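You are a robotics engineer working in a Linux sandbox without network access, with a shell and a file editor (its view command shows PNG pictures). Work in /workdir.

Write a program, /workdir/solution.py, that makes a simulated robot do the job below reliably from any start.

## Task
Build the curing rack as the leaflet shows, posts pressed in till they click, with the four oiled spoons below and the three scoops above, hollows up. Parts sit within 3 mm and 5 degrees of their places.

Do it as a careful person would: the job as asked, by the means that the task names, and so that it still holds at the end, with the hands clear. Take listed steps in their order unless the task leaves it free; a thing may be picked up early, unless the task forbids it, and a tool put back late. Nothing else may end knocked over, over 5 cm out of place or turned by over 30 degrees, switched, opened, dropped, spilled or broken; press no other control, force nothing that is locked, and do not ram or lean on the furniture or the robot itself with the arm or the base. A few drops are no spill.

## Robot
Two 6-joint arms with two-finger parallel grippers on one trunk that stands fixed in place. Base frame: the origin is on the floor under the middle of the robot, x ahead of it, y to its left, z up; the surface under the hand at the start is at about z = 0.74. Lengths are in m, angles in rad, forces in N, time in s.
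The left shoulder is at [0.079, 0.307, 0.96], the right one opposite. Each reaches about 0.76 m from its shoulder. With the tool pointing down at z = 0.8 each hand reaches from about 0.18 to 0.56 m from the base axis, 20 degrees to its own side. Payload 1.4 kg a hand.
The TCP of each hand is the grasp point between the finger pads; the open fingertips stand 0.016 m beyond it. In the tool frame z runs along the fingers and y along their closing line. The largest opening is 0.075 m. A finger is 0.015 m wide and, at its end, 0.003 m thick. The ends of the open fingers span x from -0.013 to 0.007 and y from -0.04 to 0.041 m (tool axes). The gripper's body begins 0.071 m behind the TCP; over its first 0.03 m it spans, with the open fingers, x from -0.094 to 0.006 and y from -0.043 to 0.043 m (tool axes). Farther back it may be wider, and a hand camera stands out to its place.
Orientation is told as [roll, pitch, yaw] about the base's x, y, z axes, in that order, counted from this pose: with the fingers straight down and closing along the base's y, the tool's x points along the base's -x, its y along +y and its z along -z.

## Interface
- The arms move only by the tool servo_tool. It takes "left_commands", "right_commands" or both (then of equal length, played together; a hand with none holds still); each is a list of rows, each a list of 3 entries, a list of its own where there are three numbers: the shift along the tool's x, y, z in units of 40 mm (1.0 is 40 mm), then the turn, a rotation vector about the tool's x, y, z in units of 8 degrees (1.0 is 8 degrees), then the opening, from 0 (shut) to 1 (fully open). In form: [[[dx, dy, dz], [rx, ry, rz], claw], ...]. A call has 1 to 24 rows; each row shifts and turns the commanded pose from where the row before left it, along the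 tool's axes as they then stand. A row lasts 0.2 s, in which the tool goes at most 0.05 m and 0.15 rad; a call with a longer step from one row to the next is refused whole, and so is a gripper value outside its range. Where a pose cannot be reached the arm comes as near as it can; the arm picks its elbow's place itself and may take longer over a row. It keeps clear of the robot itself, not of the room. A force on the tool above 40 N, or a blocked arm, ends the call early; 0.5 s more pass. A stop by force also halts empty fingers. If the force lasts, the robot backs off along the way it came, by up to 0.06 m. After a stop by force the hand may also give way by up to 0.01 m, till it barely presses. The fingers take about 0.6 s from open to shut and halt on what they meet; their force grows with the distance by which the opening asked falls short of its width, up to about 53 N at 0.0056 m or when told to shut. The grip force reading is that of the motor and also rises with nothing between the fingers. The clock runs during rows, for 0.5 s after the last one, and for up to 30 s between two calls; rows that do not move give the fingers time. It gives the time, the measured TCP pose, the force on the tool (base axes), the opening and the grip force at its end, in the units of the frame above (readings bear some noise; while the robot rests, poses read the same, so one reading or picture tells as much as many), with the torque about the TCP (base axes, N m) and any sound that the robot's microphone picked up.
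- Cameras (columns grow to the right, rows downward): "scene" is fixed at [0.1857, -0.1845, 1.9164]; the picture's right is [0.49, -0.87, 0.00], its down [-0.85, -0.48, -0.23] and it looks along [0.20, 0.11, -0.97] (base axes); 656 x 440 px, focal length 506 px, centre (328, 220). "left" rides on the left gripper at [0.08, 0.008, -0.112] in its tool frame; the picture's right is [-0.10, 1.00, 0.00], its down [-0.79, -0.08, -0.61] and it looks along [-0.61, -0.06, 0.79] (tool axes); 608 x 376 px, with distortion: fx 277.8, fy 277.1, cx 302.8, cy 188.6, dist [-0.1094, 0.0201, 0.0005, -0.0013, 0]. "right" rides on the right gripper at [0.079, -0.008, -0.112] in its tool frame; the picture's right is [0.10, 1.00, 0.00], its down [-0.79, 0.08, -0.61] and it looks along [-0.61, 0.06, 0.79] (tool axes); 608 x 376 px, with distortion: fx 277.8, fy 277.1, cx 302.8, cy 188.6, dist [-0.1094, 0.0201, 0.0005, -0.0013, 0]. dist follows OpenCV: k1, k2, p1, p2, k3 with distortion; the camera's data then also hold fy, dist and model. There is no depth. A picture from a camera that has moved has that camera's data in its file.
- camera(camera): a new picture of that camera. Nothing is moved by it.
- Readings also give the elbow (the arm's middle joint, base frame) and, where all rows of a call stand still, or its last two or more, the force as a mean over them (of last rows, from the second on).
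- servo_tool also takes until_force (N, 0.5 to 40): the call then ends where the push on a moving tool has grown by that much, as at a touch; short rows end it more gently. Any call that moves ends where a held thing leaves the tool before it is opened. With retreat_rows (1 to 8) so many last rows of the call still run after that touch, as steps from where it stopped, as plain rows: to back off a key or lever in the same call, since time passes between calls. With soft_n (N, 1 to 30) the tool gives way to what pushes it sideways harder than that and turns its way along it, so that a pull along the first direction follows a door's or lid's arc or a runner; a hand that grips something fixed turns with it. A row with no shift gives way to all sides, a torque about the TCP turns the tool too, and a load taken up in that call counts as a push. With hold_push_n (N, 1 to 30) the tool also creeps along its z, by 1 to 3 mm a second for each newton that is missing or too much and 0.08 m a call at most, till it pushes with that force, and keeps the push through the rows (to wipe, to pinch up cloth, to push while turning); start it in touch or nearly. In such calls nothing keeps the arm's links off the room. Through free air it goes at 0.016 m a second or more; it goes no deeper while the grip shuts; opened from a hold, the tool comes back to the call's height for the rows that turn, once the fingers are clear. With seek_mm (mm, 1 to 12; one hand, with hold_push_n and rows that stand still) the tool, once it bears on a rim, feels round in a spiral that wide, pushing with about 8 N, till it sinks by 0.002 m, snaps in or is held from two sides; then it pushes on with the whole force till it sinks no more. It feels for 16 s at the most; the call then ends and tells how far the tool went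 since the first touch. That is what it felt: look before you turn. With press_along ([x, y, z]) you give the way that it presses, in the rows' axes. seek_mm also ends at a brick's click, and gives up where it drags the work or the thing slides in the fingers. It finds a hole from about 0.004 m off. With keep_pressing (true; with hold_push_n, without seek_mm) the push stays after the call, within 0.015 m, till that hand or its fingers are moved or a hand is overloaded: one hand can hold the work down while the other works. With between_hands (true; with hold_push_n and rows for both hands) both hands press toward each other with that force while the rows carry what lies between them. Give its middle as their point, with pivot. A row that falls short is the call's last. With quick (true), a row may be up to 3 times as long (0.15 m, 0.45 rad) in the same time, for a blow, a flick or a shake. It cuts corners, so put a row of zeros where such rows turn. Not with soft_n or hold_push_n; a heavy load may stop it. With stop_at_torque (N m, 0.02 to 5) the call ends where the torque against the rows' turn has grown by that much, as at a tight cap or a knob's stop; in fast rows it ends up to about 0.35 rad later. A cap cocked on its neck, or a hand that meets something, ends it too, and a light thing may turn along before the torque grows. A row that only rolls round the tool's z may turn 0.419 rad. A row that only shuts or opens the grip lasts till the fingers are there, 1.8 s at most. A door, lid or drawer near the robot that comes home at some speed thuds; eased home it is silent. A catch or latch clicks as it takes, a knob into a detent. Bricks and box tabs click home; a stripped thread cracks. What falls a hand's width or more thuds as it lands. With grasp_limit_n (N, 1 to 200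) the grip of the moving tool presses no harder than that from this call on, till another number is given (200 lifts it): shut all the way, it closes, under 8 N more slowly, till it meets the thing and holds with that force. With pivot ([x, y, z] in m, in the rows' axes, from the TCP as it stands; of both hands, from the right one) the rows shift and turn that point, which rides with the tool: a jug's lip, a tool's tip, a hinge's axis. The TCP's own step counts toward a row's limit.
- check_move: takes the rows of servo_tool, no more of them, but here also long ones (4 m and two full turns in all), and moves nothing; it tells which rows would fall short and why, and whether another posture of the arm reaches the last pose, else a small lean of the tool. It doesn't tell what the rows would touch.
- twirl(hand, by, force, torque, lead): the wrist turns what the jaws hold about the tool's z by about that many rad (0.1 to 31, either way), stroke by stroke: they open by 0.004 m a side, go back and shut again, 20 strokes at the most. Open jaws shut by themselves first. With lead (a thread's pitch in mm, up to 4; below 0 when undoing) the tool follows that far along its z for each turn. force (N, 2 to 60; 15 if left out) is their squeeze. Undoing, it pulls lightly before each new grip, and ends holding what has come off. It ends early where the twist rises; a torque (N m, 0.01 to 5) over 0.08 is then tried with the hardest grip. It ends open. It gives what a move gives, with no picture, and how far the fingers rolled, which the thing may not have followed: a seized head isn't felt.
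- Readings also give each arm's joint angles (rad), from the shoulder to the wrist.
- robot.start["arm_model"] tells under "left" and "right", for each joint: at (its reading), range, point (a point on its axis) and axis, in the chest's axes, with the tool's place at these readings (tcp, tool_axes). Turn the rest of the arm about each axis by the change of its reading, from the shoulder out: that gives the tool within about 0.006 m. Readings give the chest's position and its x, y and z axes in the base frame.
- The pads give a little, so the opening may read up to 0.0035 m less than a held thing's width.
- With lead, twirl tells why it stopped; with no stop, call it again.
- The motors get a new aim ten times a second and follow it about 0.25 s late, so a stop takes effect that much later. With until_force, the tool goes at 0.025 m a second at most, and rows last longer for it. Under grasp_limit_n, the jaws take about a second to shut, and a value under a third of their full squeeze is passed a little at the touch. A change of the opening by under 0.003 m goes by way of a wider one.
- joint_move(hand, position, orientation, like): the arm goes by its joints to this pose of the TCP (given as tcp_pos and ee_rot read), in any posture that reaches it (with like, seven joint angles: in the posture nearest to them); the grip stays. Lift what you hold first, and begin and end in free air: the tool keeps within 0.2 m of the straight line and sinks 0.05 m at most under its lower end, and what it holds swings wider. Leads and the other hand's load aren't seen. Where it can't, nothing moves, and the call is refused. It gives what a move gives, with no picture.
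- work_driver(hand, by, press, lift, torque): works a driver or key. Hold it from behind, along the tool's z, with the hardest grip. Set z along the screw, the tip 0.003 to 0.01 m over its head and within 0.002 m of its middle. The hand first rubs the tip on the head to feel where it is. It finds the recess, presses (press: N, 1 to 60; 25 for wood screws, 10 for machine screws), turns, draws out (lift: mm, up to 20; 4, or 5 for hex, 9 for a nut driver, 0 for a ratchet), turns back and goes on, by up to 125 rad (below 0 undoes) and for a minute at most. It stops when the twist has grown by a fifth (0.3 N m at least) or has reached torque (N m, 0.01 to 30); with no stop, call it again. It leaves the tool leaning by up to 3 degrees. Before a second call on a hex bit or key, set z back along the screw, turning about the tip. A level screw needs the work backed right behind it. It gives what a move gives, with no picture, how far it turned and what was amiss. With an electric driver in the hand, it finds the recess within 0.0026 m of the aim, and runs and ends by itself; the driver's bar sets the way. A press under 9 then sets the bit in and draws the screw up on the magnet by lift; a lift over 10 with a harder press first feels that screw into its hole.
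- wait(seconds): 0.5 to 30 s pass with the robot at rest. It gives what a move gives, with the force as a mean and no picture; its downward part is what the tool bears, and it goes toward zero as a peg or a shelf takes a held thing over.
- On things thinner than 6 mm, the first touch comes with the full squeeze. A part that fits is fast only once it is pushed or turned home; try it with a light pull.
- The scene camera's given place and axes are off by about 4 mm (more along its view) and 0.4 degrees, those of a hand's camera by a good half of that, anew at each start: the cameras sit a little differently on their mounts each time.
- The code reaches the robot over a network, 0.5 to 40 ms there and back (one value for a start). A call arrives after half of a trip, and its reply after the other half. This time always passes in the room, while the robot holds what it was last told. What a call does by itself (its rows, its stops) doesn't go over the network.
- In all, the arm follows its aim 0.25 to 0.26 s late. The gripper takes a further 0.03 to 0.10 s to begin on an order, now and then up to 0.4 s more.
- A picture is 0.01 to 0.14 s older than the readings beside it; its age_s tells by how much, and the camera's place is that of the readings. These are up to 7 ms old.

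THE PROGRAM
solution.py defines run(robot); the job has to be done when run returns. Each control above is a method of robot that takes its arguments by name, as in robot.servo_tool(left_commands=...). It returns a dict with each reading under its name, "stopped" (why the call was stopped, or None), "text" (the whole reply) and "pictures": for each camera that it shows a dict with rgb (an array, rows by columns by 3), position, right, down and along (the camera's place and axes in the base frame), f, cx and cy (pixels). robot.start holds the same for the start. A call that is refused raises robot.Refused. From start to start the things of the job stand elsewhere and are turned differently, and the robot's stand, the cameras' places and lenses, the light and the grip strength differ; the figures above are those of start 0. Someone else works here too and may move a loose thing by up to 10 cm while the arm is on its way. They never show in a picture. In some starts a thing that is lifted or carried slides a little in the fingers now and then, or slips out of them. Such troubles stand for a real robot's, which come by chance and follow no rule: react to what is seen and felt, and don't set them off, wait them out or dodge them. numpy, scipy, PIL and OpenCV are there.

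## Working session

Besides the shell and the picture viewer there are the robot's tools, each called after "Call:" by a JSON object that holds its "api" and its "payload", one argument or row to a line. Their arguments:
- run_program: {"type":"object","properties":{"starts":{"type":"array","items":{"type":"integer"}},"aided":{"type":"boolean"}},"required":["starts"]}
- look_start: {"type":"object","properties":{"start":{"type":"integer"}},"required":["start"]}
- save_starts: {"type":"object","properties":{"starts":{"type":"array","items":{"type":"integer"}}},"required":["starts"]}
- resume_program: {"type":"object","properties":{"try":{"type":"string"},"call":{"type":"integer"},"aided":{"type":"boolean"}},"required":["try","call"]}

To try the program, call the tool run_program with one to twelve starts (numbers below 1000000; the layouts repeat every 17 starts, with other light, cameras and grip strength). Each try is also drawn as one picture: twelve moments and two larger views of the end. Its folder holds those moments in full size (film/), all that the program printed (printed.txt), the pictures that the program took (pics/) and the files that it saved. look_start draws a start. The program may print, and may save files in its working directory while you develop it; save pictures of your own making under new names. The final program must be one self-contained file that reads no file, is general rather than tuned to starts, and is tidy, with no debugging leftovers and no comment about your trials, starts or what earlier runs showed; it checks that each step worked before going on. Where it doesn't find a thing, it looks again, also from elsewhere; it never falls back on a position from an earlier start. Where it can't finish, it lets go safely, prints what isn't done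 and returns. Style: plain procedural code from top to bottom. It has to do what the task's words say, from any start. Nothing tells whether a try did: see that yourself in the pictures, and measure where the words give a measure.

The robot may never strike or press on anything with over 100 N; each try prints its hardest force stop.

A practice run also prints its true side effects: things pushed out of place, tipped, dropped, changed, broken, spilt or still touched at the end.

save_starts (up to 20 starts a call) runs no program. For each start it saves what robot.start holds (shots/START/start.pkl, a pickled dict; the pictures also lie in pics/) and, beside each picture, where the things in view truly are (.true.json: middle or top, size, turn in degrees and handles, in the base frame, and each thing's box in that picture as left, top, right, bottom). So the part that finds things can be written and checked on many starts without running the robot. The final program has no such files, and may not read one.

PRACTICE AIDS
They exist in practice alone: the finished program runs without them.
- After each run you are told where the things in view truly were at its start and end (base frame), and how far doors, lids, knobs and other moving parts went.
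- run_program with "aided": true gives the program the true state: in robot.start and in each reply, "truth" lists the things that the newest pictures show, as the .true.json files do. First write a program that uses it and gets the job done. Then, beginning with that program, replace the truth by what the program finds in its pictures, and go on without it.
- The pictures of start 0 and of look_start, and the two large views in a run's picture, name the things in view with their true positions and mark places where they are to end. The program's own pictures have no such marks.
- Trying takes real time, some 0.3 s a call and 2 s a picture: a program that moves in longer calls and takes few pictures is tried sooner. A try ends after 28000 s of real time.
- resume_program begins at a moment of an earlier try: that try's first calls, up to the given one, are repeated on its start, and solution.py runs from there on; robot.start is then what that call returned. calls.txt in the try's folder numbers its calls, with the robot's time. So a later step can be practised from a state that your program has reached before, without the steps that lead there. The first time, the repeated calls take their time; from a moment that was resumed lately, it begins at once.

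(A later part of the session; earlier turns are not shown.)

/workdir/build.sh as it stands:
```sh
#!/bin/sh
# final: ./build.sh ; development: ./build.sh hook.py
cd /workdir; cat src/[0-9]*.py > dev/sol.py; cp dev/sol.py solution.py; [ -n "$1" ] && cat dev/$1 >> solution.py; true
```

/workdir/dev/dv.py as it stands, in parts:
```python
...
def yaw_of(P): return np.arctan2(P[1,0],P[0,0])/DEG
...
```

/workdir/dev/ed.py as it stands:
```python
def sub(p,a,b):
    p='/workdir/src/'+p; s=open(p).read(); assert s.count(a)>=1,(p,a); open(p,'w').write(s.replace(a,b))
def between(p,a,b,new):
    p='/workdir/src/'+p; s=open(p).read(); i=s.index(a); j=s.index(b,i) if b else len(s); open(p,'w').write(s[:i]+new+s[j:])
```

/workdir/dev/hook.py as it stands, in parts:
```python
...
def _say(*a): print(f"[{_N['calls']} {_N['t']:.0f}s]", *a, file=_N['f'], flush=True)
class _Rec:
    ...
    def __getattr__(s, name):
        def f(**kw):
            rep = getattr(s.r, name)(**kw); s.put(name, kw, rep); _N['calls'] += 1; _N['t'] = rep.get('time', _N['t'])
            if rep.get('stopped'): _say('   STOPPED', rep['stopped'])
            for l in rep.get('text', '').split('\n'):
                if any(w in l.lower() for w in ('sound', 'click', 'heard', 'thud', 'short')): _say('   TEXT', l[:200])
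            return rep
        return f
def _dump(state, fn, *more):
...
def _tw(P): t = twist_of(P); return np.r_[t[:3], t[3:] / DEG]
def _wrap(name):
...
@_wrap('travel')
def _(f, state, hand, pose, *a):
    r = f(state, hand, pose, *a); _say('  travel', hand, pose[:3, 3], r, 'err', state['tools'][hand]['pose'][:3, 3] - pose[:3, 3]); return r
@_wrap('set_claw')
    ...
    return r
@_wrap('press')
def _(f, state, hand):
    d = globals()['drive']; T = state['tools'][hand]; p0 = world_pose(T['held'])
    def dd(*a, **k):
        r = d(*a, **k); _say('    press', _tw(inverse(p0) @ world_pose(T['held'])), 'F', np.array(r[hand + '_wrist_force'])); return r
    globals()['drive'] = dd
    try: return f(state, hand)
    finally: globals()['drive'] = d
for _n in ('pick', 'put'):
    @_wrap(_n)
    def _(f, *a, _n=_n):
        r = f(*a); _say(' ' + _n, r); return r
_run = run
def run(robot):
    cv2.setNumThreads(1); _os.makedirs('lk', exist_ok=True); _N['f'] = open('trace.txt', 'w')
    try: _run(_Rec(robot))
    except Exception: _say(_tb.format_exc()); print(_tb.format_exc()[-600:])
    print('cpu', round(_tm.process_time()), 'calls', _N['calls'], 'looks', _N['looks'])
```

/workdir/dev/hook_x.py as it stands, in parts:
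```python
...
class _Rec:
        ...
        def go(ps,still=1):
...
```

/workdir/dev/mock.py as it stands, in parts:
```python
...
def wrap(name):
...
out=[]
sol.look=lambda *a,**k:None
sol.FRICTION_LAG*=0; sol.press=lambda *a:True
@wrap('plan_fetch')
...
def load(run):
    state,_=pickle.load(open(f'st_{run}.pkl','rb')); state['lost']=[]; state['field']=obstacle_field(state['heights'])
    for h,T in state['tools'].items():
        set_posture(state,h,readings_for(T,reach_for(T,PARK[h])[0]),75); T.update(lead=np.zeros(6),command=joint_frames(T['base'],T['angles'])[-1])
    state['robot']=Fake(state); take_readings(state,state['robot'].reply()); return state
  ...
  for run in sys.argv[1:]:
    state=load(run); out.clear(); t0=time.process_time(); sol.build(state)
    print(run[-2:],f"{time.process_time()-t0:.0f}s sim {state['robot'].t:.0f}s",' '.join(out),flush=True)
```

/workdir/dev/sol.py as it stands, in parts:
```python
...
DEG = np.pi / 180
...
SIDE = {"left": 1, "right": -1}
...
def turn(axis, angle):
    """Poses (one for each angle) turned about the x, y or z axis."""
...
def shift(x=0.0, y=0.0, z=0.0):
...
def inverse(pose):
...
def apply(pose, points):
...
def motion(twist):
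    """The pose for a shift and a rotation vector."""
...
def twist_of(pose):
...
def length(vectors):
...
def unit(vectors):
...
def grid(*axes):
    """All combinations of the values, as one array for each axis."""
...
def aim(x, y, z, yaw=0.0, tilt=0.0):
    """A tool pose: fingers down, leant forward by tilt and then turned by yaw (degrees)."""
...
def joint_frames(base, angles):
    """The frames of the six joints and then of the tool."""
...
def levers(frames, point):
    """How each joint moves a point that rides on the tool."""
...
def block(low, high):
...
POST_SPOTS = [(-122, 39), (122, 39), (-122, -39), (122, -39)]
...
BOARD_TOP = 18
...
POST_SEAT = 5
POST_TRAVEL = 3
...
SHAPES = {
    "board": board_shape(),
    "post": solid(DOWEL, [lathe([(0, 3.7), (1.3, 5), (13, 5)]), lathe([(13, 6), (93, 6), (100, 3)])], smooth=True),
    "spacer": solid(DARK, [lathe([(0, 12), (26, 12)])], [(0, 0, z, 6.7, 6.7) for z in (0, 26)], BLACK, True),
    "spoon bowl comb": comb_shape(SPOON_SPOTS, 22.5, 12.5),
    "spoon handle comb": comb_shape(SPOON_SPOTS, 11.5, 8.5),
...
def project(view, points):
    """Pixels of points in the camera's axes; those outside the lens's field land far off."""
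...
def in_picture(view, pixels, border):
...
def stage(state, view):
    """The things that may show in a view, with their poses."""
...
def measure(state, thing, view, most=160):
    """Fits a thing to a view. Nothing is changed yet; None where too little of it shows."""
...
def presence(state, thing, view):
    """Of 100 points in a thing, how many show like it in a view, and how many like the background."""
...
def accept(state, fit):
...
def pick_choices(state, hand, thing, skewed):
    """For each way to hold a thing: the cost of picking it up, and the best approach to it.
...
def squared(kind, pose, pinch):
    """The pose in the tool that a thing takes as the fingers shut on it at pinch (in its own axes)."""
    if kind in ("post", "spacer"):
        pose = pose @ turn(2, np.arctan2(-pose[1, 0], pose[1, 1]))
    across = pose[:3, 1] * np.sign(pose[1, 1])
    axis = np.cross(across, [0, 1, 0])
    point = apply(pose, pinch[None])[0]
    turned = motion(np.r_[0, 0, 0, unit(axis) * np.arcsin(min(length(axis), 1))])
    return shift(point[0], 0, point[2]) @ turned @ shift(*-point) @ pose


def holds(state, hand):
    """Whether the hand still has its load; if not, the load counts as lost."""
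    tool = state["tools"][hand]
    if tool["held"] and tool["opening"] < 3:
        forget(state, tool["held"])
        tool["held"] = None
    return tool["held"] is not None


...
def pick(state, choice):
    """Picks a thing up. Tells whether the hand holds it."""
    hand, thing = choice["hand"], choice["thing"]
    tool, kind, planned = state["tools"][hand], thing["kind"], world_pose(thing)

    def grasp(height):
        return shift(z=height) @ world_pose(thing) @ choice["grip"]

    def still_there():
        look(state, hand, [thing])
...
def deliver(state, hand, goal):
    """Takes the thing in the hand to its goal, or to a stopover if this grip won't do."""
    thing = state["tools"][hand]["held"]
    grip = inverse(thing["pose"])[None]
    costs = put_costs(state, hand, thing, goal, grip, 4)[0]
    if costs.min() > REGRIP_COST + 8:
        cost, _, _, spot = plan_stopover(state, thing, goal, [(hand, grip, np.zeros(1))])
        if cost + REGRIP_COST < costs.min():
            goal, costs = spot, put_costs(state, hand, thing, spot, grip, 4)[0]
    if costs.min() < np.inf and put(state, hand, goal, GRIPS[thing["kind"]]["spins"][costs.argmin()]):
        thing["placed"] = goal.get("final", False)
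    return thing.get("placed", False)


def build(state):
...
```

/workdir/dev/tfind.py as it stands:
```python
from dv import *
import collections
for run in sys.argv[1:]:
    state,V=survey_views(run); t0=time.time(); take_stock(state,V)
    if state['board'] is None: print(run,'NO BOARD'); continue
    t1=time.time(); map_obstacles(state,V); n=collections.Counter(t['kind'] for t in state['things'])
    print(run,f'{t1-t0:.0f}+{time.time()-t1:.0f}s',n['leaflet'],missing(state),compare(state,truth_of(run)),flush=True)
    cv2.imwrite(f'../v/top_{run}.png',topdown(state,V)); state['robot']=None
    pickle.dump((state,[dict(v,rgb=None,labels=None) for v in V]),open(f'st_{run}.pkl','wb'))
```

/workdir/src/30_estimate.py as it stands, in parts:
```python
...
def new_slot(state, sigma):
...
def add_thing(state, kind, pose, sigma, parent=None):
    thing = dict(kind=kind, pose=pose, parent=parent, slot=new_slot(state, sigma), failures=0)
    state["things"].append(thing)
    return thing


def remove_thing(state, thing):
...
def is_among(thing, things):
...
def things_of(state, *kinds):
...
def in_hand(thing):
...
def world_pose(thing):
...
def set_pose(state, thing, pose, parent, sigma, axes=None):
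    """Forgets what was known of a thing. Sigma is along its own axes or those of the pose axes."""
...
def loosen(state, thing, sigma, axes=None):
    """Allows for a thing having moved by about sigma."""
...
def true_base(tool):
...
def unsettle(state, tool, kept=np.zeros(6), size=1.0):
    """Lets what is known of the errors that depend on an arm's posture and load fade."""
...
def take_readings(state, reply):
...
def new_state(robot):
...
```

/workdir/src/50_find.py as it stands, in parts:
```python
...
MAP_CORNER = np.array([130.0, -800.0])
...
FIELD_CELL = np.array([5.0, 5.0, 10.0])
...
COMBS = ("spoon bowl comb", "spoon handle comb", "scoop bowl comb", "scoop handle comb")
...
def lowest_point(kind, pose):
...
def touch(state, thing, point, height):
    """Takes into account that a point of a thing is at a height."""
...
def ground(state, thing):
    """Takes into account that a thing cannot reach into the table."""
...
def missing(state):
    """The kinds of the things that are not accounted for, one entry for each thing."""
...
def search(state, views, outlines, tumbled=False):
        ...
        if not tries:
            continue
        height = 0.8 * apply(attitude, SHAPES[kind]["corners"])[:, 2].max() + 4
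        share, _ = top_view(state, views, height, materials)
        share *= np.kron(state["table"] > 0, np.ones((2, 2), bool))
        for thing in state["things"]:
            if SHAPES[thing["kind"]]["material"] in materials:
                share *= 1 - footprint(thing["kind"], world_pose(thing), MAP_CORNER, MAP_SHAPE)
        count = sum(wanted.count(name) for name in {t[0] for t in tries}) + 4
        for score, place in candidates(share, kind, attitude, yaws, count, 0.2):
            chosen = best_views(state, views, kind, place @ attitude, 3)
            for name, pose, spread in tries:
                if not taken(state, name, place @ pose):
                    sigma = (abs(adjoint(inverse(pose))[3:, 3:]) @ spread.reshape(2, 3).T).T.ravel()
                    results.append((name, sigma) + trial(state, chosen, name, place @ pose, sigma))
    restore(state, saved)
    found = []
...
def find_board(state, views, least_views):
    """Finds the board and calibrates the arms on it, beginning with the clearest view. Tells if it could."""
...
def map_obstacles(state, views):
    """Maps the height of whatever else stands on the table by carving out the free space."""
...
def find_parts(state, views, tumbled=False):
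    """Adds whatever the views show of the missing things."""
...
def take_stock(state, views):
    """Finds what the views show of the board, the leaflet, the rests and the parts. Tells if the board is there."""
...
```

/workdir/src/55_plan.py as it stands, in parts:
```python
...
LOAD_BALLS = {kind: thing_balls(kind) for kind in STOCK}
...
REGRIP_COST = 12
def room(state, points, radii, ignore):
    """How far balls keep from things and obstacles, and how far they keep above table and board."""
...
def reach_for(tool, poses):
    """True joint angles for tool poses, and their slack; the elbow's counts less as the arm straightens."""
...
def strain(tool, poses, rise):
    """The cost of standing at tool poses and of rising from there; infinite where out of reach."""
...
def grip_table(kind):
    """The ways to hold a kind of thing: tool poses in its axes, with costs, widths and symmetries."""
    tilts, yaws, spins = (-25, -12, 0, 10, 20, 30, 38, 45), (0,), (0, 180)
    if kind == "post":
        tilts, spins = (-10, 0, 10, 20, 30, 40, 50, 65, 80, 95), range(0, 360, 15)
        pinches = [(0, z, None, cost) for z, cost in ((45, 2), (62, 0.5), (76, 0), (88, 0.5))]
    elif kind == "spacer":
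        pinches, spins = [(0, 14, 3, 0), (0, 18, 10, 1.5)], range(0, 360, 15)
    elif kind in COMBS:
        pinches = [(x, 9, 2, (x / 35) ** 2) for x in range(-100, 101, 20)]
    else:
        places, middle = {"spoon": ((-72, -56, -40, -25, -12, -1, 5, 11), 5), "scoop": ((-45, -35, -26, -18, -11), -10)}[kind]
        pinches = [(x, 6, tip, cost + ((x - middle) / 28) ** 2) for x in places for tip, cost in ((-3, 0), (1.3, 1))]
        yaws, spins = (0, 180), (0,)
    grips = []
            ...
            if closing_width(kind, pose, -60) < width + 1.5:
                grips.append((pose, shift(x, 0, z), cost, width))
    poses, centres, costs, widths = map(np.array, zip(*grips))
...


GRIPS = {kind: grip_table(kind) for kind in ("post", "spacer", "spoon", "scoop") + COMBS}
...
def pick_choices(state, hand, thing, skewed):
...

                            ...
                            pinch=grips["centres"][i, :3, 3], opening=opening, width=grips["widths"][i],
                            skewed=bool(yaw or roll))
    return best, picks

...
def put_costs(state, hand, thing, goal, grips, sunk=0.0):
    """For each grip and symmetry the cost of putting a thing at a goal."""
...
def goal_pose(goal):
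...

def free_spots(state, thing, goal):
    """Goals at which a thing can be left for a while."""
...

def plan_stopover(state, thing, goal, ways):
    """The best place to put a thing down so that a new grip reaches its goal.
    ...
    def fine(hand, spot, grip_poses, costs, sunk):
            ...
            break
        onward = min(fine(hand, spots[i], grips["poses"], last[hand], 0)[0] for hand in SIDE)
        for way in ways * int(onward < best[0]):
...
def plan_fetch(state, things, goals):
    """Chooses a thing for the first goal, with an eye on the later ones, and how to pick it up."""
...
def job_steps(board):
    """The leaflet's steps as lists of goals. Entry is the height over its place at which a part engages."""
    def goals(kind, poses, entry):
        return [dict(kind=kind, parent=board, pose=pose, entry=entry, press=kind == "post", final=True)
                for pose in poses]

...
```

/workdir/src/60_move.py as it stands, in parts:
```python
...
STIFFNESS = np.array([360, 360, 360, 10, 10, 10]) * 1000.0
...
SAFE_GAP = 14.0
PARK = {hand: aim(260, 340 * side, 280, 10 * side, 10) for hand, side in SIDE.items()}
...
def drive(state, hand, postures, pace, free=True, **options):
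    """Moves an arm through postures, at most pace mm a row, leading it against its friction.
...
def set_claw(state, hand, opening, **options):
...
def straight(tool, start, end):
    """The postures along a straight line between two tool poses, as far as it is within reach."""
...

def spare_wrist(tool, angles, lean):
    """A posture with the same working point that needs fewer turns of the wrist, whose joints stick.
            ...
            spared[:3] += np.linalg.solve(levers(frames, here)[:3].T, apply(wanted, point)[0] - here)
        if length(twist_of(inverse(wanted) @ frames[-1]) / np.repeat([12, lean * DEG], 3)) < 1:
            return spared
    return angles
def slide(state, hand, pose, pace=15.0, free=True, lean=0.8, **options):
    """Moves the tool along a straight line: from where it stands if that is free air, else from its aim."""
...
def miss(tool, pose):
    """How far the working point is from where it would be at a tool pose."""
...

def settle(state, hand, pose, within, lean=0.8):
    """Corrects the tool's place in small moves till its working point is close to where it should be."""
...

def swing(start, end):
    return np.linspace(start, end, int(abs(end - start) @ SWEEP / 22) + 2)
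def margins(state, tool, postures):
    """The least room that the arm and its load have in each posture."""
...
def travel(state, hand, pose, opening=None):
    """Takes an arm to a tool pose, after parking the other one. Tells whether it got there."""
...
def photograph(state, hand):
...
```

View /workdir/v/a.png

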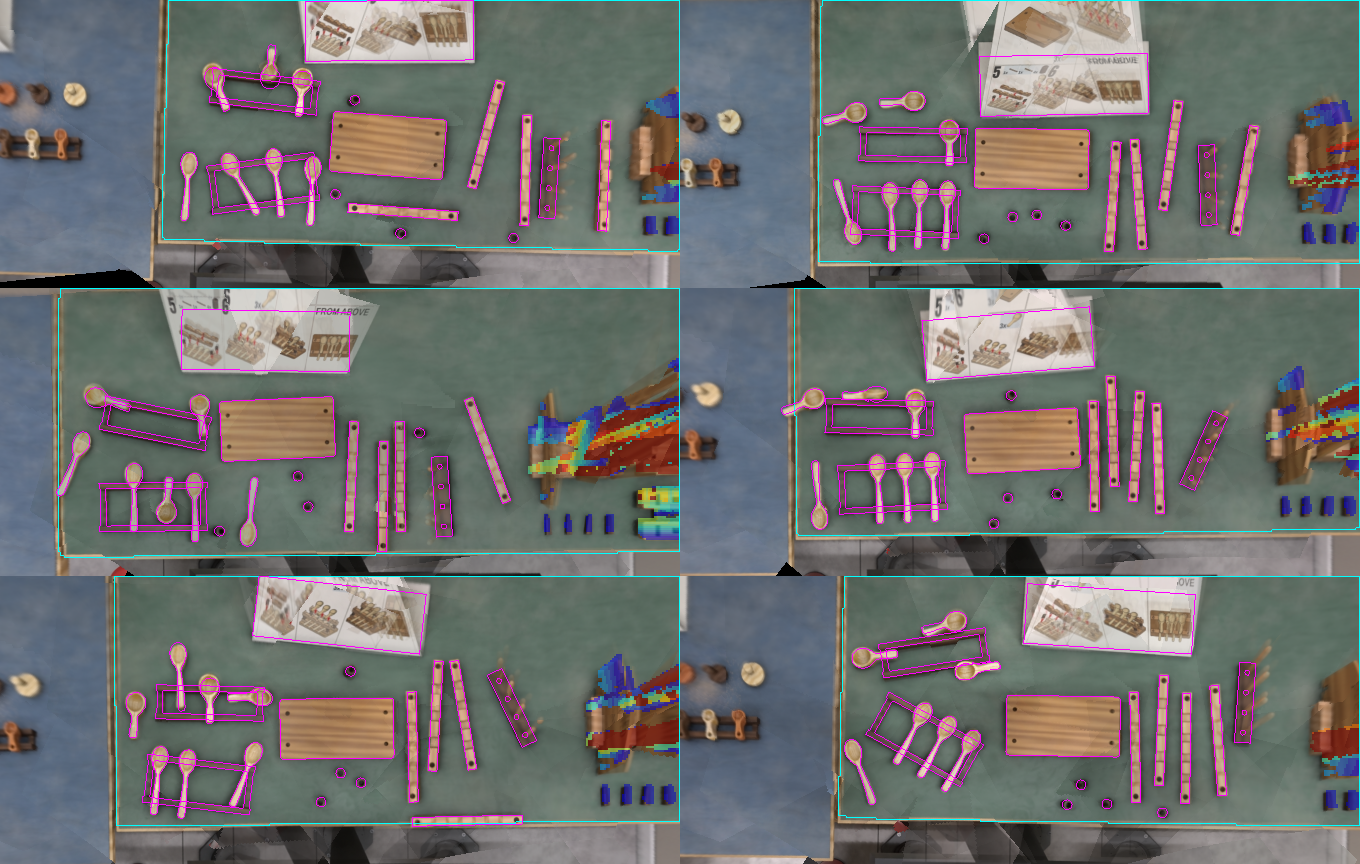

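```bash
cd /workdir && cat > src/70_watch.py <<'EOF'
# ---------------------------------------------------------------- keeping track

DRIFT_SIGMA = np.array([0.1, 0.1, 0.05, 0.03 * DEG, 0.03 * DEG, 0.05 * DEG])
NUDGE_SIGMA = np.array([5, 5, 0.05, 0.02 * DEG, 0.02 * DEG, 4 * DEG])
TUMBLE_SIGMA = np.array([4, 4, 3, 6 * DEG, 6 * DEG, 5 * DEG])
GRIP_SIGMA = np.array([0.7, 0.3, 0.8, 0.7 * DEG, 1 * DEG, 1 * DEG])
SLIP_SIGMA = np.array([5, 0.3, 5, 1.5 * DEG, 9 * DEG, 1.5 * DEG])
SURVEY = {
    "left": [(440, 40, 190, 60, -20), (440, 40, 230, -30, 15), (480, 160, 230, -120, -20),
             (400, 460, 230, -30, 0), (240, 460, 230, -30, -20), (360, 460, 280, 30, 15),
             (440, 400, 280, 60, 15), (400, 340, 280, 120, -20)],
    "right": [(360, 40, 230, -60, -20), (480, -260, 190, 90, -20), (400, -260, 280, 120, -20),
              (280, -380, 280, 30, 15), (280, -320, 230, 0, -10), (480, -320, 280, 0, 15),
              (400, -380, 280, -60, 15), (400, -380, 280, -120, -20)]}
OUTLOOKS = aim(*grid(np.arange(200, 561, 45), np.arange(-560, 561, 70), (130, 190, 250),
                     np.arange(-120, 121, 30), (-20, 0, 20)))


def middle_of(thing):
    shape = SHAPES[thing["kind"]]
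    return apply(world_pose(thing), (shape["low"] + shape["high"])[None] / 2)[0]


def allow_for_a_move(state, thing, size=1.0):
    """Loosens a thing in the ways in which it can have moved."""
    if in_hand(thing):
        loosen(state, thing, size * SLIP_SIGMA, thing["parent"]["pose"])
    else:
        flat = thing["parent"] is None and thing["kind"] not in ("spoon", "scoop") and thing["pose"][2, 2] > 0.999
        loosen(state, thing, size * (NUDGE_SIGMA if flat else TUMBLE_SIGMA), shift(*middle_of(thing)))


def forget(state, thing):
    state["lost"].append(middle_of(thing) * [1, 1, 0])
    remove_thing(state, thing)


def reconsider(state, thing, view):
    """Decides whether a thing has stayed, has moved a little or is gone."""
    stayed, covariance = measure(state, thing, view), state["covariance"].copy()
    allow_for_a_move(state, thing)
    moved = None if thing.get("fast") else measure(state, thing, view)
    supports = [fit["support"] if fit else 0 for fit in (stayed, moved)]
    if supports[1] > max(0.55, supports[0] + 0.13) and moved["shown"] > 60:
        accept(state, moved)
        ground(state, thing)
    else:
        state["covariance"] = covariance
        if supports[0] > 0.45:
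            accept(state, stayed)
    like, unlike = presence(state, thing, view)
    if thing is state["board"]:
        if stayed and stayed["shown"] > 200 and max(supports) < 0.4:
            thing["adrift"] = True
    elif unlike > max(15, like) and max(supports) < 0.55 and not in_hand(thing) and not thing.get("fast"):
        forget(state, thing)


def look(state, hand, focus=()):
    """Takes a picture and brings the estimate in line with it.

    A thing that fits badly, or is in focus, is also tried as having moved.
    """
    tool, view = state["tools"][hand], photograph(state, hand)
    camera = world_pose(tool["camera"])
    shown = []
    for thing, pose in stage(state, view):
        if thing["slot"] is not None and thing["kind"] != "leaflet":
            points = apply(inverse(camera) @ pose, SHAPES[thing["kind"]]["points"])
            size = (in_picture(view, project(view, points), 3) / length(points) * (length(points) < 520)).sum()
            if size > 0.05:
                shown.append((-size, len(shown), thing))
    for finger in tool["fingers"] * (tool["opening"] > 55):
        fit = measure(state, finger, view)
        if fit and fit["support"] > 0.45:
            accept(state, fit)
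    doubtful = []
    for _, _, thing in sorted(shown):
        loosen(state, thing, DRIFT_SIGMA * (0.3 if thing.get("fast") else 1))
        if is_among(thing, focus):
            doubtful.append(thing)
            continue
        fit = measure(state, thing, view)
        if fit and fit["support"] > 0.6 and fit["surprise"] < 20:
            accept(state, fit)
        elif fit and fit["shown"] > 60:
            doubtful.append(thing)
    for thing in sorted(doubtful, key=lambda t: t["parent"] is not None):
        if is_among(thing, state["things"]) and not (thing["parent"] or {}).get("adrift"):
            reconsider(state, thing, view)
    return view


def look_at(state, point, count, distance=260.0, focus=()):
    """Pictures of a point from several sides, by whichever hand sees it best."""
    options = []
    for hand, tool in state["tools"].items():
        eyes = OUTLOOKS @ tool["mount"]
        x, y, z = apply(inverse(eyes), point[None])[:, 0].T
        x, y, sight = x / np.maximum(z, 1), y / np.maximum(z, 1), point - eyes[:, :3, 3]
        costs = (x / 0.5) ** 2 + ((y + 0.25) / 0.2) ** 2 + ((length(sight) - distance) / 70) ** 2
        costs += 8 * (1 + unit(sight)[:, 2]) + 2 * (length(tool["pose"][:3, 3] - PARK[hand][:3, 3]) < 40)
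        costs += 0.5 * strain(tool, OUTLOOKS, 0)[1] + length(OUTLOOKS[:, :3, 3] - tool["pose"][:3, 3]) / 300
        costs += state["random"].uniform(0, 1, len(costs))
        best = np.argsort(costs)[:200]
        best = best[costs[best] < np.inf]
        best = best[margins(state, tool, reach_for(tool, OUTLOOKS[best])[0]) >= SAFE_GAP] if len(best) else best
        options += [[costs[i], hand, OUTLOOKS[i], unit(sight[i])] for i in best]
    views = []
    for _ in range(min(count + 3, len(options))):
        _, hand, pose, sight = min(options, key=lambda option: option[0])
        for option in options:
            option[0] += 8 * np.exp(-(length(option[3] - sight) / 0.4) ** 2) + 2 * (option[1] != hand)
        if travel(state, hand, pose, None if state["tools"][hand]["held"] else 75):
            views.append(look(state, hand, focus))
        if len(views) == count:
            break
    return views


def survey(state):
    """Pictures of the whole table, taken from high above it."""
    views = []
    for hand, places in SURVEY.items():
        tool = state["tools"][hand]
        for pose in [aim(*place) for place in places]:
            if "field" in state:
                if travel(state, hand, pose, None if tool["held"] else 75):
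                    views.append(look(state, hand))
            else:
                drive(state, hand, [reach_for(tool, pose)[0]], 45)
                views.append(photograph(state, hand))
        if "field" not in state:
            drive(state, hand, [reach_for(tool, PARK[hand])[0]], 45)
    return views


def identify(state, views):
    """Finds a board that was moved, and the missing things, in some views."""
    if state["board"].get("adrift") and find_board(state, views, 2):
        state["board"]["adrift"] = False
    for tumbled in (False, True):
        if missing(state) and views:
            find_parts(state, views, tumbled)
    take_readings(state, state["reply"])


def look_for(state, kind):
    """Looks for lost things where they were last, and all over the table if one of a kind stays missing."""
    views = []
    spots = state["lost"] + [middle_of(state["board"])] * bool(state["board"].get("adrift"))
    for i, spot in enumerate(spots):
        if all(length(spot - earlier) > 80 for earlier in spots[:i]):
            views += look_at(state, spot, 3, 330)
    state["lost"] = []
    identify(state, views)
    if state["board"].get("adrift") or kind in missing(state):
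        identify(state, views + survey(state))


EOF
cat > src/80_handle.py <<'EOF'
# ---------------------------------------------------------------- handling parts

HOVER = 4.0


def squared(kind, pose, pinch):
    """The pose in the tool that a thing takes as the fingers shut on it at pinch (in its own axes)."""
    if kind in ("post", "spacer"):
        pose = pose @ turn(2, np.arctan2(-pose[1, 0], pose[1, 1]))
    across = pose[:3, 1] * np.sign(pose[1, 1])
    axis = np.cross(across, [0, 1, 0])
    point = apply(pose, pinch[None])[0]
    turned = motion(np.r_[0, 0, 0, unit(axis) * np.arcsin(min(length(axis), 1))])
    return shift(point[0], 0, point[2]) @ turned @ shift(*-point) @ pose


def holds(state, hand):
    """Whether the hand still has its load; if not, the load counts as lost."""
    tool = state["tools"][hand]
    if tool["held"] and tool["opening"] < 4:
        forget(state, tool["held"])
        tool["held"] = None
    return tool["held"] is not None


def rise(state, hand, least):
    """Goes straight up out of a contact by at least so much, and on till the hand and its load are clear."""
    tool = state["tools"][hand]
    start = tool["pose"]
    column = straight(tool, start, shift(z=130) @ start)
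    heights = joint_frames(true_base(tool), column)[-1][:, 2, 3] - start[2, 3]
    clear = (heights >= least) & (margins(state, tool, column) > 9)
    height = heights[clear.argmax()] if clear.any() else min(heights[-1], least + 60)
    slide(state, hand, shift(z=3) @ start, 8, False)
    slide(state, hand, shift(z=height) @ start, 12, False)


def pick(state, choice):
    """Picks a thing up. Tells whether the hand holds it."""
    hand, thing = choice["hand"], choice["thing"]
    tool, kind, planned = state["tools"][hand], thing["kind"], world_pose(thing)
    carved = kind in ("spoon", "scoop")

    def grasp(height):
        return shift(z=height) @ world_pose(thing) @ choice["grip"]

    def still_there():
        look(state, hand, [thing])
        change = twist_of(inverse(planned @ choice["grip"]) @ grasp(0))
        return is_among(thing, state["things"]) and length(change / np.repeat([6, 12 * DEG], 3)) < 1

    top = apply(planned, SHAPES[kind]["corners"])[:, 2].max()
    height = min(top + 30 - grasp(0)[2, 3], 60)
    if not travel(state, hand, grasp(height), choice["opening"]) or not still_there():
        return False
    slide(state, hand, grasp(height - 5))
    reply = slide(state, hand, grasp(0), until_force=24)
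    if not reply["stopped"] and still_there() and length(miss(tool, grasp(0))) < 6:
        settle(state, hand, grasp(0), 1.3, 1.5)
        set_claw(state, hand, 0)
        if tool["opening"] > 4 and abs(tool["opening"] - choice["width"]) < 6:
            pose = squared(kind, inverse(tool["pose"]) @ world_pose(thing), choice["pinch"])
            set_pose(state, thing, tool["pose"] @ pose, tool, GRIP_SIGMA, tool["pose"])
            if carved or choice["skewed"]:
                loosen(state, thing, np.array([0.5, 0.5, 1.5, 6 * DEG, 2 * DEG, 2 * DEG]) if carved else GRIP_SIGMA)
            tool["held"], thing["fast"] = thing, False
        else:
            set_claw(state, hand, choice["opening"])
            allow_for_a_move(state, thing)
    rise(state, hand, 30 if tool["held"] else height)
    if holds(state, hand):
        look(state, hand, [thing])
    return holds(state, hand)


def carry_pose(tool, goal, height):
    """The tool pose that has the load so high over a goal."""
    return shift(z=height) @ goal_pose(goal) @ inverse(tool["held"]["pose"])


def height_over(thing, goal):
    """How high a thing is over a goal; for a comb, at its higher end."""
    ends = np.array([[-122, 0, 0], [122, 0, 0]]) * (thing["kind"] in COMBS)
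    return apply(world_pose(thing), ends)[:, 2].max() - goal_pose(goal)[2, 3]


def line_up(state, hand, goal):
    """Looks and corrects till the load hangs just over the place where it engages. Tells whether it does."""
    tool = state["tools"][hand]
    within = {"post": 0.7, "spacer": 1.3}.get(goal["kind"], 1.0) if goal["parent"] else 3.0
    for attempt in range(4):
        if not holds(state, hand):
            return False
        look(state, hand, [tool["held"], state["board"]])
        pose = carry_pose(tool, goal, goal["entry"] + HOVER)
        if state["board"].get("adrift") or reach_for(tool, pose)[1] < 0.02 or length(miss(tool, pose)[:2]) > 25:
            return False
        if attempt and aligned(tool, pose, 1.3 * within, 0.8):
            break
        settle(state, hand, pose, within)
    return holds(state, hand)


def feel(state, hand, goal):
    """How high the load is over a goal while it may be bearing on something, which bends the arm."""
    tool = state["tools"][hand]
    unsettle(state, tool, size=4)
    look(state, hand, [tool["held"], state["board"]])
    return height_over(tool["held"], goal)


def engage(state, hand, goal):
    """Gets a post into its hole, or a comb or spacer onto the posts. Tells whether it is in."""
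    tool = state["tools"][hand]
    thing, entry = tool["held"], goal["entry"]
    depth, enough = {"post": (8, 2.5), "spacer": (11, 5)}.get(goal["kind"], (14, 6))
    for attempt in range(8):
        offset = state["random"].normal(0, 1.2 * (attempt > 1), 2)
        aimed = dict(goal, pose=shift(*offset) @ goal["pose"])
        if not line_up(state, hand, aimed):
            return False
        snaps = state["snaps"]
        slide(state, hand, carry_pose(tool, aimed, entry - depth), 4, lean=2.0)
        if not holds(state, hand):
            return False
        if state["snaps"] > snaps or feel(state, hand, goal) < entry - enough:
            unsettle(state, tool)
            return True
        if thing["kind"] == "post":
            allow_for_a_move(state, thing, 0.3)
            touch(state, thing, world_pose(thing)[:3, 3], BOARD_TOP)
            look(state, hand)
        unsettle(state, tool)
        slide(state, hand, carry_pose(tool, aimed, entry + 12), 8, False)
        allow_for_a_move(state, thing, 0.15)
    return False


def press(state, hand, goal):
    """Pushes the post in the hand home with growing force, keeping it upright. Tells whether it clicked."""
    tool, snaps = state["tools"][hand], state["snaps"]
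    for forces in ((7, 11, 15, 19, 23), (14, 21, 27, 33)):
        angles = reach_for(tool, carry_pose(tool, goal, POST_TRAVEL - 1))[0]
        give = levers(joint_frames(true_base(tool), angles), goal_pose(goal)[:3, 3])[:, 2] / STIFFNESS
        for force in forces:
            reply = drive(state, hand, [angles - force * give], 10, False)
            if state["snaps"] > snaps or reply["stopped"]:
                break
        if not holds(state, hand):
            break
        drive(state, hand, [reach_for(tool, carry_pose(tool, goal, 0))[0]], 10, False)
        if state["snaps"] > snaps or feel(state, hand, goal) > goal["entry"] - 2.5:
            break
    tool["aim"] = tool["pose"]
    return state["snaps"] > snaps


def put(state, hand, goal):
    """Sets the thing in the hand down at a goal and lets go. Tells whether it did."""
    tool, snaps = state["tools"][hand], state["snaps"]
    thing, entry = tool["held"], goal["entry"]
    is_post = thing["kind"] == "post" and goal["threaded"]
    if not travel(state, hand, carry_pose(tool, goal, entry + 14)) or not holds(state, hand):
        return False
    if not (engage if goal["threaded"] else line_up)(state, hand, goal):
        return False
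    if goal["threaded"]:
        slide(state, hand, carry_pose(tool, goal, POST_TRAVEL * is_post), 8, False, **({} if is_post else dict(until_force=24)))
    else:
        slide(state, hand, carry_pose(tool, goal, 0), 4, lean=1.5)
    if holds(state, hand) and goal.get("press") and state["snaps"] == snaps:
        press(state, hand, goal)
    if not holds(state, hand):
        return False
    clicked = is_post and state["snaps"] > snaps
    if not clicked:
        height = feel(state, hand, goal)
        if height > (entry - 2.5 if is_post else 5 if goal["threaded"] else 9):
            unsettle(state, tool)
            rise(state, hand, 20)
            return False
    pose = shift(z=POST_TRAVEL * (is_post and not clicked)) @ goal_pose(goal)
    if not goal["threaded"]:
        pose[:2, 3] = world_pose(thing)[:2, 3]
    unsettle(state, tool)
    set_claw(state, hand, tool["opening"] + 10)
    tool["held"], thing["fast"] = None, clicked
    set_pose(state, thing, pose, goal["parent"], np.repeat([0.3, 0.5 * DEG] if clicked else [1.2, 2 * DEG], 3))
    if goal["parent"]:
        loosen(state, state["board"], NUDGE_SIGMA / 4)
    rise(state, hand, 35)
    look(state, hand, [thing, state["board"]])
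    return True


def deliver(state, hand, goal):
    """Takes the thing in the hand to its goal, or to a stopover if this grip won't do."""
    tool = state["tools"][hand]
    thing, reluctance = tool["held"], 0
    for _ in range(6):
        if state["board"].get("adrift"):
            look_for(state, None)
        if not holds(state, hand):
            return
        grip, place = inverse(thing["pose"])[None], goal
        costs = put_costs(state, hand, thing, goal, grip, 4)[0]
        if costs.min() + reluctance > REGRIP_COST + 8:
            cost, _, _, spot = plan_stopover(state, thing, goal, [(hand, grip, np.zeros(1))])
            if cost + REGRIP_COST < costs.min() + reluctance:
                place, costs = spot, put_costs(state, hand, thing, spot, grip, 4)[0]
        if costs.min() == np.inf:
            break
        costs += state["random"].uniform(0, min(reluctance, 4), len(costs))
        if put(state, hand, dict(place, pose=place["pose"] @ GRIPS[thing["kind"]]["spins"][costs.argmin()])):
            return
        reluctance += 12
    set_aside(state, hand)


def set_aside(state, hand):
    """Puts the load down on any free spot of the table."""
    tool = state["tools"][hand]
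    for _ in range(3):
        if not holds(state, hand):
            return
        thing = tool["held"]
        spots = table_spots(state, thing)
        spots = [spots[i] for i in state["random"].permutation(len(spots))[:60]]
        costs = [put_costs(state, hand, thing, spot, inverse(thing["pose"])[None], 4)[0] for spot in spots]
        if spots and np.min(costs) < np.inf:
            i, spin = np.unravel_index(np.argmin(costs), np.shape(costs))
            put(state, hand, dict(spots[i], pose=spots[i]["pose"] @ GRIPS[thing["kind"]]["spins"][spin]))
    if holds(state, hand):
        slide(state, hand, shift(z=-lowest_point(thing["kind"], world_pose(thing))[2]) @ tool["pose"], until_force=18)
        set_claw(state, hand, tool["opening"] + 15)
        forget(state, thing)
        tool["held"] = None
        rise(state, hand, 60)


EOF
cat > src/90_run.py <<'EOF'
# ---------------------------------------------------------------- the job

def misplacement(thing, goal):
    """How far a thing is from sitting at a goal: the distance of its middle, and the angle in degrees."""
    shape, offsets = SHAPES[goal["kind"]], inverse(goal_pose(goal) @ GRIPS[goal["kind"]]["spins"]) @ world_pose(thing)
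    angles = Rotation.from_matrix(offsets[:, :3, :3]).magnitude()
    offset, middle = offsets[angles.argmin()], (shape["low"] + shape["high"]) / 2
    angle = np.arccos(min(offset[2, 2], 1)) if goal["kind"] in ("post", "spacer") else angles.min()
    return length(apply(offset, middle[None])[0] - middle), angle / DEG


def is_done(state, goal):
    """Whether a part sits at a goal. Parts on the posts cannot be off by a little, so they get more leeway."""
    thing = occupant(state, goal, 15)
    if thing is None or goal["kind"] == "post":
        return bool(thing and thing["fast"])
    distance, angle = misplacement(thing, goal)
    limits = np.array([4.5, 9] if goal["threaded"] else [2.1, 4.2]) * (1 + 0.15 * thing["failures"])
    return distance < limits[0] and angle < limits[1]


def do_step(state, goals):
    """Puts the parts of one step of the leaflet in place and checks them. Tells whether they all sit well."""
    kind = goals[0]["kind"]
    for _ in range(3 * len(goals) + 6):
        if state["lost"] or state["board"].get("adrift") or kind in missing(state):
            look_for(state, kind)
        if all(is_done(state, goal) for goal in goals):
            parts = [occupant(state, goal, 15) for goal in goals]
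            look_at(state, np.mean([middle_of(part) for part in parts], 0), 1 if goals[0]["threaded"] else 2, focus=parts)
        waiting = [goal for goal in goals if not is_done(state, goal)]
        if not waiting:
            for part in parts:
                part["fast"] = goals[0]["threaded"]
            return True
        waiting.sort(key=lambda goal: kind == "post" or occupant(state, goal, 15) is None)
        settled = [occupant(state, goal, 15) for goal in goals if is_done(state, goal)]
        things = [thing for thing in things_of(state, kind) if not is_among(thing, settled)]
        if occupant(state, waiting[0], 15):
            things = [occupant(state, waiting[0], 15)]
            things[0]["failures"] += 1
        choice = plan_fetch(state, things, waiting) if things else None
        if choice is None:
            for thing in things[:2]:
                look_at(state, middle_of(thing), 2, 200, [thing])
        elif pick(state, choice):
            deliver(state, choice["hand"], waiting[0])
        else:
            choice["thing"]["failures"] += 1
    return False


def run(robot):
    state = new_state(robot)
    steps = job_steps(state["board"])
    for hand, tool in state["tools"].items():
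        drive(state, hand, [reach_for(tool, PARK[hand])[0]], 45)
    views = survey(state)
    if not take_stock(state, views):
        views = survey(state)
        if not take_stock(state, views):
            print("Nothing is done: the board was not found.")
            return
    if missing(state):
        find_parts(state, views, True)
    map_obstacles(state, views)
    take_readings(state, state["reply"])
    for goals in steps:
        if not do_step(state, goals):
            break
    for hand in SIDE:
        travel(state, hand, PARK[hand])
    undone = [goal["kind"] for goals in steps for goal in goals if not is_done(state, goal)]
    print("Not in place: " + ", ".join(undone) + "." if undone else "The rack is built.")
EOF
cd dev && python3 - <<'EOF'
from ed import *
sub('30_estimate.py','slot=new_slot(state, sigma), failures=0)','slot=new_slot(state, sigma), failures=0, fast=False)')
sub('50_find.py','for name in {t[0] for t in tries}) + 4','for name in {t[0] for t in tries}) + (10 if kind == "spacer" else 4)')
between('55_plan.py','def free_spots','def plan_stopover','''def table_spots(state, thing):
    """Goals on the table at which a thing has room around it."""
    kind = thing["kind"]
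    turns = {"spacer": [0], "post": [0], "spoon": range(0, 360, 30), "scoop": range(0, 360, 30)}.get(kind, range(0, 180, 15))
    x, y, yaw = grid(np.arange(230, 560, 25), np.arange(-400, 401, 30), turns)
    poses = shift(x, y) @ turn(2, yaw * DEG)
    points = apply(poses, block(SHAPES[kind]["low"], SHAPES[kind]["high"]))
    cells = np.clip(((points[..., :2] - MAP_CORNER) / FIELD_CELL[0]).astype(int), 0, np.array(state["table"].shape) - 1)
    poses = poses[(state["table"][cells[..., 0], cells[..., 1]] > 15).all(1)]
    for stride in (8, 1):
        balls = LOAD_BALLS[kind][::stride]
        gap, floor = room(state, apply(poses, balls[:, :3]), 14.0, (thing,) + tuple(state["tools"].values()))
        poses = poses[(gap > 0) & (floor > balls[:, 2].min() - 14.5)]
    return [dict(kind=kind, parent=None, pose=pose, entry=0, threaded=False) for pose in poses]


def free_spots(state, thing, goal):
    """Goals at which a thing can be left for a while: a post in a hole, a comb also between the posts."""
    kind, board = thing["kind"], state["board"]
    if kind == "post":
        spots = [dict(goal, pose=shift(u, v, POST_SEAT), press=False) for u, v in POST_SPOTS]
        return [spot for spot in spots if occupant(state, spot, 15) is None]
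    spots = table_spots(state, thing)
    if kind in COMBS and not any(t["parent"] is board for t in things_of(state, "spoon")):
        spots += [dict(goal, pose=shift(u, 0, BOARD_TOP), entry=25, threaded=False) for u in (-50, 0, 50)]
    return spots


def occupant(state, goal, within):
    """The thing of a goal's kind that stands about there, if any."""
    for thing in things_of(state, goal["kind"]):
        if length(world_pose(thing)[:3, 3] - goal_pose(goal)[:3, 3]) < within and not in_hand(thing):
            return thing
    return None


''')
sub('55_plan.py','entry=entry, press=kind == "post", final=True)','entry=entry, press=kind == "post",\n                     threaded=kind not in ("spoon", "scoop"))')
sub('55_plan.py','''                            skewed=bool(yaw or roll))
    return best, picks''','''                            skewed=bool(yaw or roll))
    return best + state["random"].uniform(0, 3 * thing["failures"], len(best)), picks''')
sub('55_plan.py','grips.append((pose, shift(x, 0, z), cost, width))','grips.append((pose, shift(x, 0, z), cost, max(width, 19 * (kind in ("spoon", "scoop")))))')
between('60_move.py','def settle','def swing','''def aligned(tool, pose, within, lean):
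    """Whether the working point, and both ends of a comb, are as near to their places as asked."""
    turned = twist_of(inverse(pose) @ tool["pose"])[3:]
    ends = 122 * abs(pose[2, :3] @ turned) * (tool["held"] is not None and tool["held"]["kind"] in COMBS)
    return length(miss(tool, pose) * [1, 1, 0.6]) < within and length(turned) < (lean + 0.5) * DEG and ends < within


def settle(state, hand, pose, within, lean=0.8):
    """Corrects the tool's place in small moves till it is aligned with a pose."""
    tool = state["tools"][hand]
    for _ in range(4):
        if aligned(tool, pose, within, lean):
            break
        slide(state, hand, pose, 5, lean=lean)


''')
sub('60_move.py','''        if length(twist_of(inverse(wanted) @ frames[-1]) / np.repeat([12, lean * DEG], 3)) < 1:
            return spared''','''        change = twist_of(inverse(wanted) @ frames[-1])
        if length(change / np.repeat([12, lean * DEG], 3)) < 1 and comb_swing(tool, wanted, change) < 0.7:
            return spared''')
sub('60_move.py','''def spare_wrist(''','''def comb_swing(tool, pose, change):
    """How far a small change of a tool pose swings the ends of a comb in the hand about the vertical."""
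    return 122 * abs(pose[2, :3] @ change[3:]) * (tool["held"] is not None and tool["held"]["kind"] in COMBS)


def spare_wrist(''')
between('60_move.py','    turned = twist_of(inverse(pose) @ tool["pose"])[3:]\n    ends','def settle','''    change = twist_of(inverse(pose) @ tool["pose"])
    off = max(length(miss(tool, pose) * [1, 1, 0.6]), comb_swing(tool, pose, change))
    return off < within and length(change[3:]) < (lean + 0.5) * DEG


''')
EOF
cd .. && grep -n "widths" src/*.py
```

```text
src/55_plan.py:105:    """The ways to hold a kind of thing: tool poses in its axes, with costs, widths and symmetries."""
src/55_plan.py:126:    poses, centres, costs, widths = map(np.array, zip(*grips))
src/55_plan.py:127:    return dict(poses=poses, centres=centres, costs=costs, widths=widths, spins=turn(2, np.array(spins) * DEG))
src/55_plan.py:147:        opening = grips["widths"].max() + 2 * spare
src/55_plan.py:156:                            pinch=grips["centres"][i, :3, 3], opening=opening, width=grips["widths"][i],
src/55_plan.py:170:    costs = rate(state, tool, poses, goal["entry"] + 15, GRIPS[kind]["widths"].max() + 7, (thing,), sunk)
```

```bash
cd /workdir && python3 - <<'EOF'
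s=open('dev/hook.py').read()
i=s.index("@_wrap('press')"); j=s.index("_run = run")
s=s[:i]+'''@_wrap('press')
def _(f, state, hand, goal):
    d = globals()['drive']; T = state['tools'][hand]; p0 = goal_pose(goal)
    def dd(*a, **k):
        r = d(*a, **k); _say('    press', _tw(inverse(p0) @ world_pose(T['held'])), 'F', np.array(r[hand + '_wrist_force'])); return r
    globals()['drive'] = dd
    try: return f(state, hand, goal)
    finally: globals()['drive'] = d
@_wrap('feel')
def _(f, state, hand, goal):
    r = f(state, hand, goal); _say(f'   feel {r:.1f} of {goal["entry"]}', _tw(inverse(goal_pose(goal)) @ world_pose(state['tools'][hand]['held']))); return r
@_wrap('put')
def _(f, state, hand, goal):
    t = state['tools'][hand]['held']; r = f(state, hand, goal)
    _say(' put', r, goal['kind'], 'board' if goal['parent'] else 'table', goal['pose'][:3, 3], 'off', np.array(misplacement(t, goal)), 'fast' * t['fast']); return r
@_wrap('do_step')
def _(f, state, goals):
    r = f(state, goals); _say('STEP', goals[0]['kind'], r, *[np.array(misplacement(occupant(state, g, 15), g)) for g in goals if occupant(state, g, 15)]); return r
@_wrap('identify')
def _(f, state, views):
    m = missing(state); f(state, views); _say('IDENTIFY', len(views), m, '->', missing(state))
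@_wrap('map_obstacles')
def _(f, state, views):
    f(state, views); _say('SURVEY missing', missing(state))
for _n in ('pick', 'engage', 'line_up', 'set_aside'):
    @_wrap(_n)
    def _(f, *a, _n=_n):
        r = f(*a); _say(' ' + _n, r); return r
'''+s[j:]
s=s.replace("""            for l in rep.get('text', '').split('\\n'):
                if any(w in l.lower() for w in ('sound', 'click', 'heard', 'thud', 'short')): _say('   TEXT', l[:200])
""","""            if rep.get('heard'): _say('   HEARD', rep['heard'])
            for l in rep.get('text', '').split('\\n'):
                if 'short' in l.lower(): _say('   TEXT', l[:200])
""")
s=s.replace("def _(f, state, hand, pose, *a):\n    r = f(state, hand, pose, *a)","def _(f, state, hand, pose, *a):\n    r = f(state, hand, pose, *a)")
open('dev/hook.py','w').write(s)
s=open('dev/mock.py').read()
s=s.replace("sol.FRICTION_LAG*=0; sol.press=lambda *a:True","sol.FRICTION_LAG*=0; sol.LAG_PER_LOAD*=0; sol.press=lambda state,*a:state.update(snaps=state['snaps']+1); sol.look_for=lambda *a:None")
s=s.replace("state['lost']=[];","state['lost']=[]; state['snaps']=0; [t.update(failures=0,fast=False) for t in state['things'] if t['slot'] is not None];")
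s=s.replace("sol.build(state)","all(sol.do_step(state,g) for g in job_steps(state['board']))")
open('dev/mock.py','w').write(s)
s=open('dev/tfind.py').read()
s=s.replace("take_stock(state,V)\n    if state['board'] is None:","ok=take_stock(state,V)\n    if not ok:")
open('dev/tfind.py','w').write(s)
EOF
./build.sh hook.py && cd dev && time python3 mock.py 006_start35 006_start36 2>&1 | tail
```

```text
35 58s sim 789s pos:r8 pos:r4 pos:r0 pos:r0 spo:r2 spo:r0 spo:l3> spo:l2> spo:l3> spo:l3 spo:l1 spo:l1 spo:l4 spa:l0 spa:l0 spa:r0 spa:r0 sco:r1 sco:r0 sco:l7s> sco:l6> sco:l2> sco:l2> sco:l3> sco:l6> sco:l1 sco:l7s sco:l3
36 40s sim 641s pos:r12 pos:r7 pos:r0 pos:r0 spo:r3 spo:r2 spo:r1 spo:l3> spo:l1 spo:l5 spo:l1 spa:l0 spa:l0 spa:r1 spa:r2 sco:r2 sco:r1 sco:l3> sco:l5> sco:l11s sco:l2
real	1m41.788s
user	1m40.918s
sys	0m0.465s
```

```bash
cd /workdir/dev && cat > m2.py <<'EOF'
from mock import *
@wrap('put')
def _(f,state,hand,goal):
    t=state['tools'][hand]['held']; p=world_pose(t); r=f(state,hand,goal); print('put',t['kind'],t['slot'].start,p[:3,3],round(yaw_of(p)),'->',goal_pose(goal)[:3,3],round(yaw_of(goal_pose(goal))),r,out[-1]); return r
@wrap('plan_stopover')
def _(f,*a):
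    r=f(*a); print('   stopover',r[0]); return r
state=load(sys.argv[1]); S=job_steps(state['board'])
n=int(sys.argv[2])
for goals in S[:n]:
    for g,t in zip(goals,things_of(state,goals[0]['kind'])): set_pose(state,t,goal_pose(g),g['parent'],np.zeros(6)); t['fast']=True
sol.do_step(state,S[n])
EOF
python3 m2.py 006_start35 3; python3 m2.py 006_start35 7
```

```text
   stopover 2.3424591384709896
   stopover 1.3089571524510926
put spoon 96 [318.19 482.77  42.94] -162 -> [230. -10.   0.] 90 True spo:l2>
   stopover 2.682353212116247
   stopover 2.4815329737005167
put spoon 96 [229.83 -10.15  34.21] 90 -> [280. 110.   0.] -120 True spo:l3>
put spoon 96 [280.2  109.77  34.21] -120 -> [432.69 -55.84  31.99] -1 True spo:l3
put spoon 114 [307.06 370.81  47.89] 2 -> [433.53  -5.85  31.99] -1 True spo:l1
put spoon 102 [314.07 301.05  47.74] -3 -> [434.36  44.15  31.99] -1 True spo:l1
put spoon 120 [311.14 231.84  47.79] -3 -> [435.2   94.14  31.99] -1 True spo:l1
put scoop 108 [490.91 224.82  47.7 ] 0 -> [459.84 -47.29  79.99] -1 True sco:l1
put scoop 84 [597.92 342.45  34.5 ] -89 -> [460.94  18.7   79.99] -1 True sco:l7s
put scoop 90 [563.07 487.68  34.53] -77 -> [462.04  84.69  79.99] -1 True sco:l7s
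```

```bash
cd /workdir/dev && python3 - <<'EOF'
from ed import *
sub('55_plan.py','onward = min(fine(hand, spots[i], grips["poses"], last[hand], 0)[0] for hand in SIDE)','onward = min(fine(hand, dict(spots[i], entry=50), grips["poses"], last[hand], 0)[0] for hand in SIDE)')
EOF
cd .. && ./build.sh hook.py && cd dev && python3 m2.py 006_start35 3; time python3 mock.py 006_start35
```

```text
   stopover 2.3424591384709896
   stopover 1.3089571524510926
put spoon 96 [318.19 482.77  42.94] -162 -> [230. -10.   0.] 90 True spo:l2>
   stopover 2.682353212116247
   stopover 2.4815329737005167
put spoon 96 [229.83 -10.15  34.21] 90 -> [280. 110.   0.] -120 True spo:l3>
put spoon 96 [280.2  109.77  34.21] -120 -> [432.69 -55.84  31.99] -1 True spo:l3
put spoon 114 [307.06 370.81  47.89] 2 -> [433.53  -5.85  31.99] -1 True spo:l1
put spoon 102 [314.07 301.05  47.74] -3 -> [434.36  44.15  31.99] -1 True spo:l1
put spoon 120 [311.14 231.84  47.79] -3 -> [435.2   94.14  31.99] -1 True spo:l1
35 59s sim 789s pos:r8 pos:r4 pos:r0 pos:r0 spo:r2 spo:r0 spo:l3> spo:l2> spo:l3> spo:l3 spo:l1 spo:l1 spo:l4 spa:l0 spa:l0 spa:r0 spa:r0 sco:r1 sco:r0 sco:l7s> sco:l6> sco:l2> sco:l2> sco:l3> sco:l6> sco:l1 sco:l7s sco:l3
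real	1m0.932s
user	1m0.735s
sys	0m0.176s
```

```bash
cd /workdir/dev && cat > m3.py <<'EOF'
from mock import *
state=load('006_start35'); S=job_steps(state['board'])
for goals in S[:3]:
    for g,t in zip(goals,things_of(state,goals[0]['kind'])): set_pose(state,t,goal_pose(g),g['parent'],np.zeros(6)); t['fast']=True
t=[t for t in things_of(state,'spoon') if t['slot'].start==96][0]
set_pose(state,t,shift(230,-10,0)@turn(2,90*DEG),None,np.zeros(6)); G=GRIPS['spoon']; goal=S[3][0]
for h in SIDE:
    p=pick_choices(state,h,t,False)[0]; q=put_costs(state,h,t,goal,G['poses']).min(1)
    s=put_costs(state,h,t,dict(kind='spoon',parent=None,pose=t['pose'],entry=50),G['poses']).min(1)+G['costs']
    print(h,(p+q).min(),(s+q).min()); i=(s+q).argmin(); print(G['poses'][i], p[i],s[i],q[i])
EOF
python3 m3.py
```

```text
left inf inf
[[ -0.91   0.    -0.42 -67.8 ]
 [  0.     1.     0.     0.  ]
 [  0.42   0.    -0.91  12.65]
 [  0.     0.     0.     1.  ]] inf inf inf
right 1.2241090703014021 1.2241090703014021
[[-0.98  0.    0.17  3.99]
 [ 0.    1.    0.    0.  ]
 [-0.17  0.   -0.98 17.51]
 [ 0.    0.    0.    1.  ]] 1.08525844370079 1.08525844370079 0.1388506266006122
```

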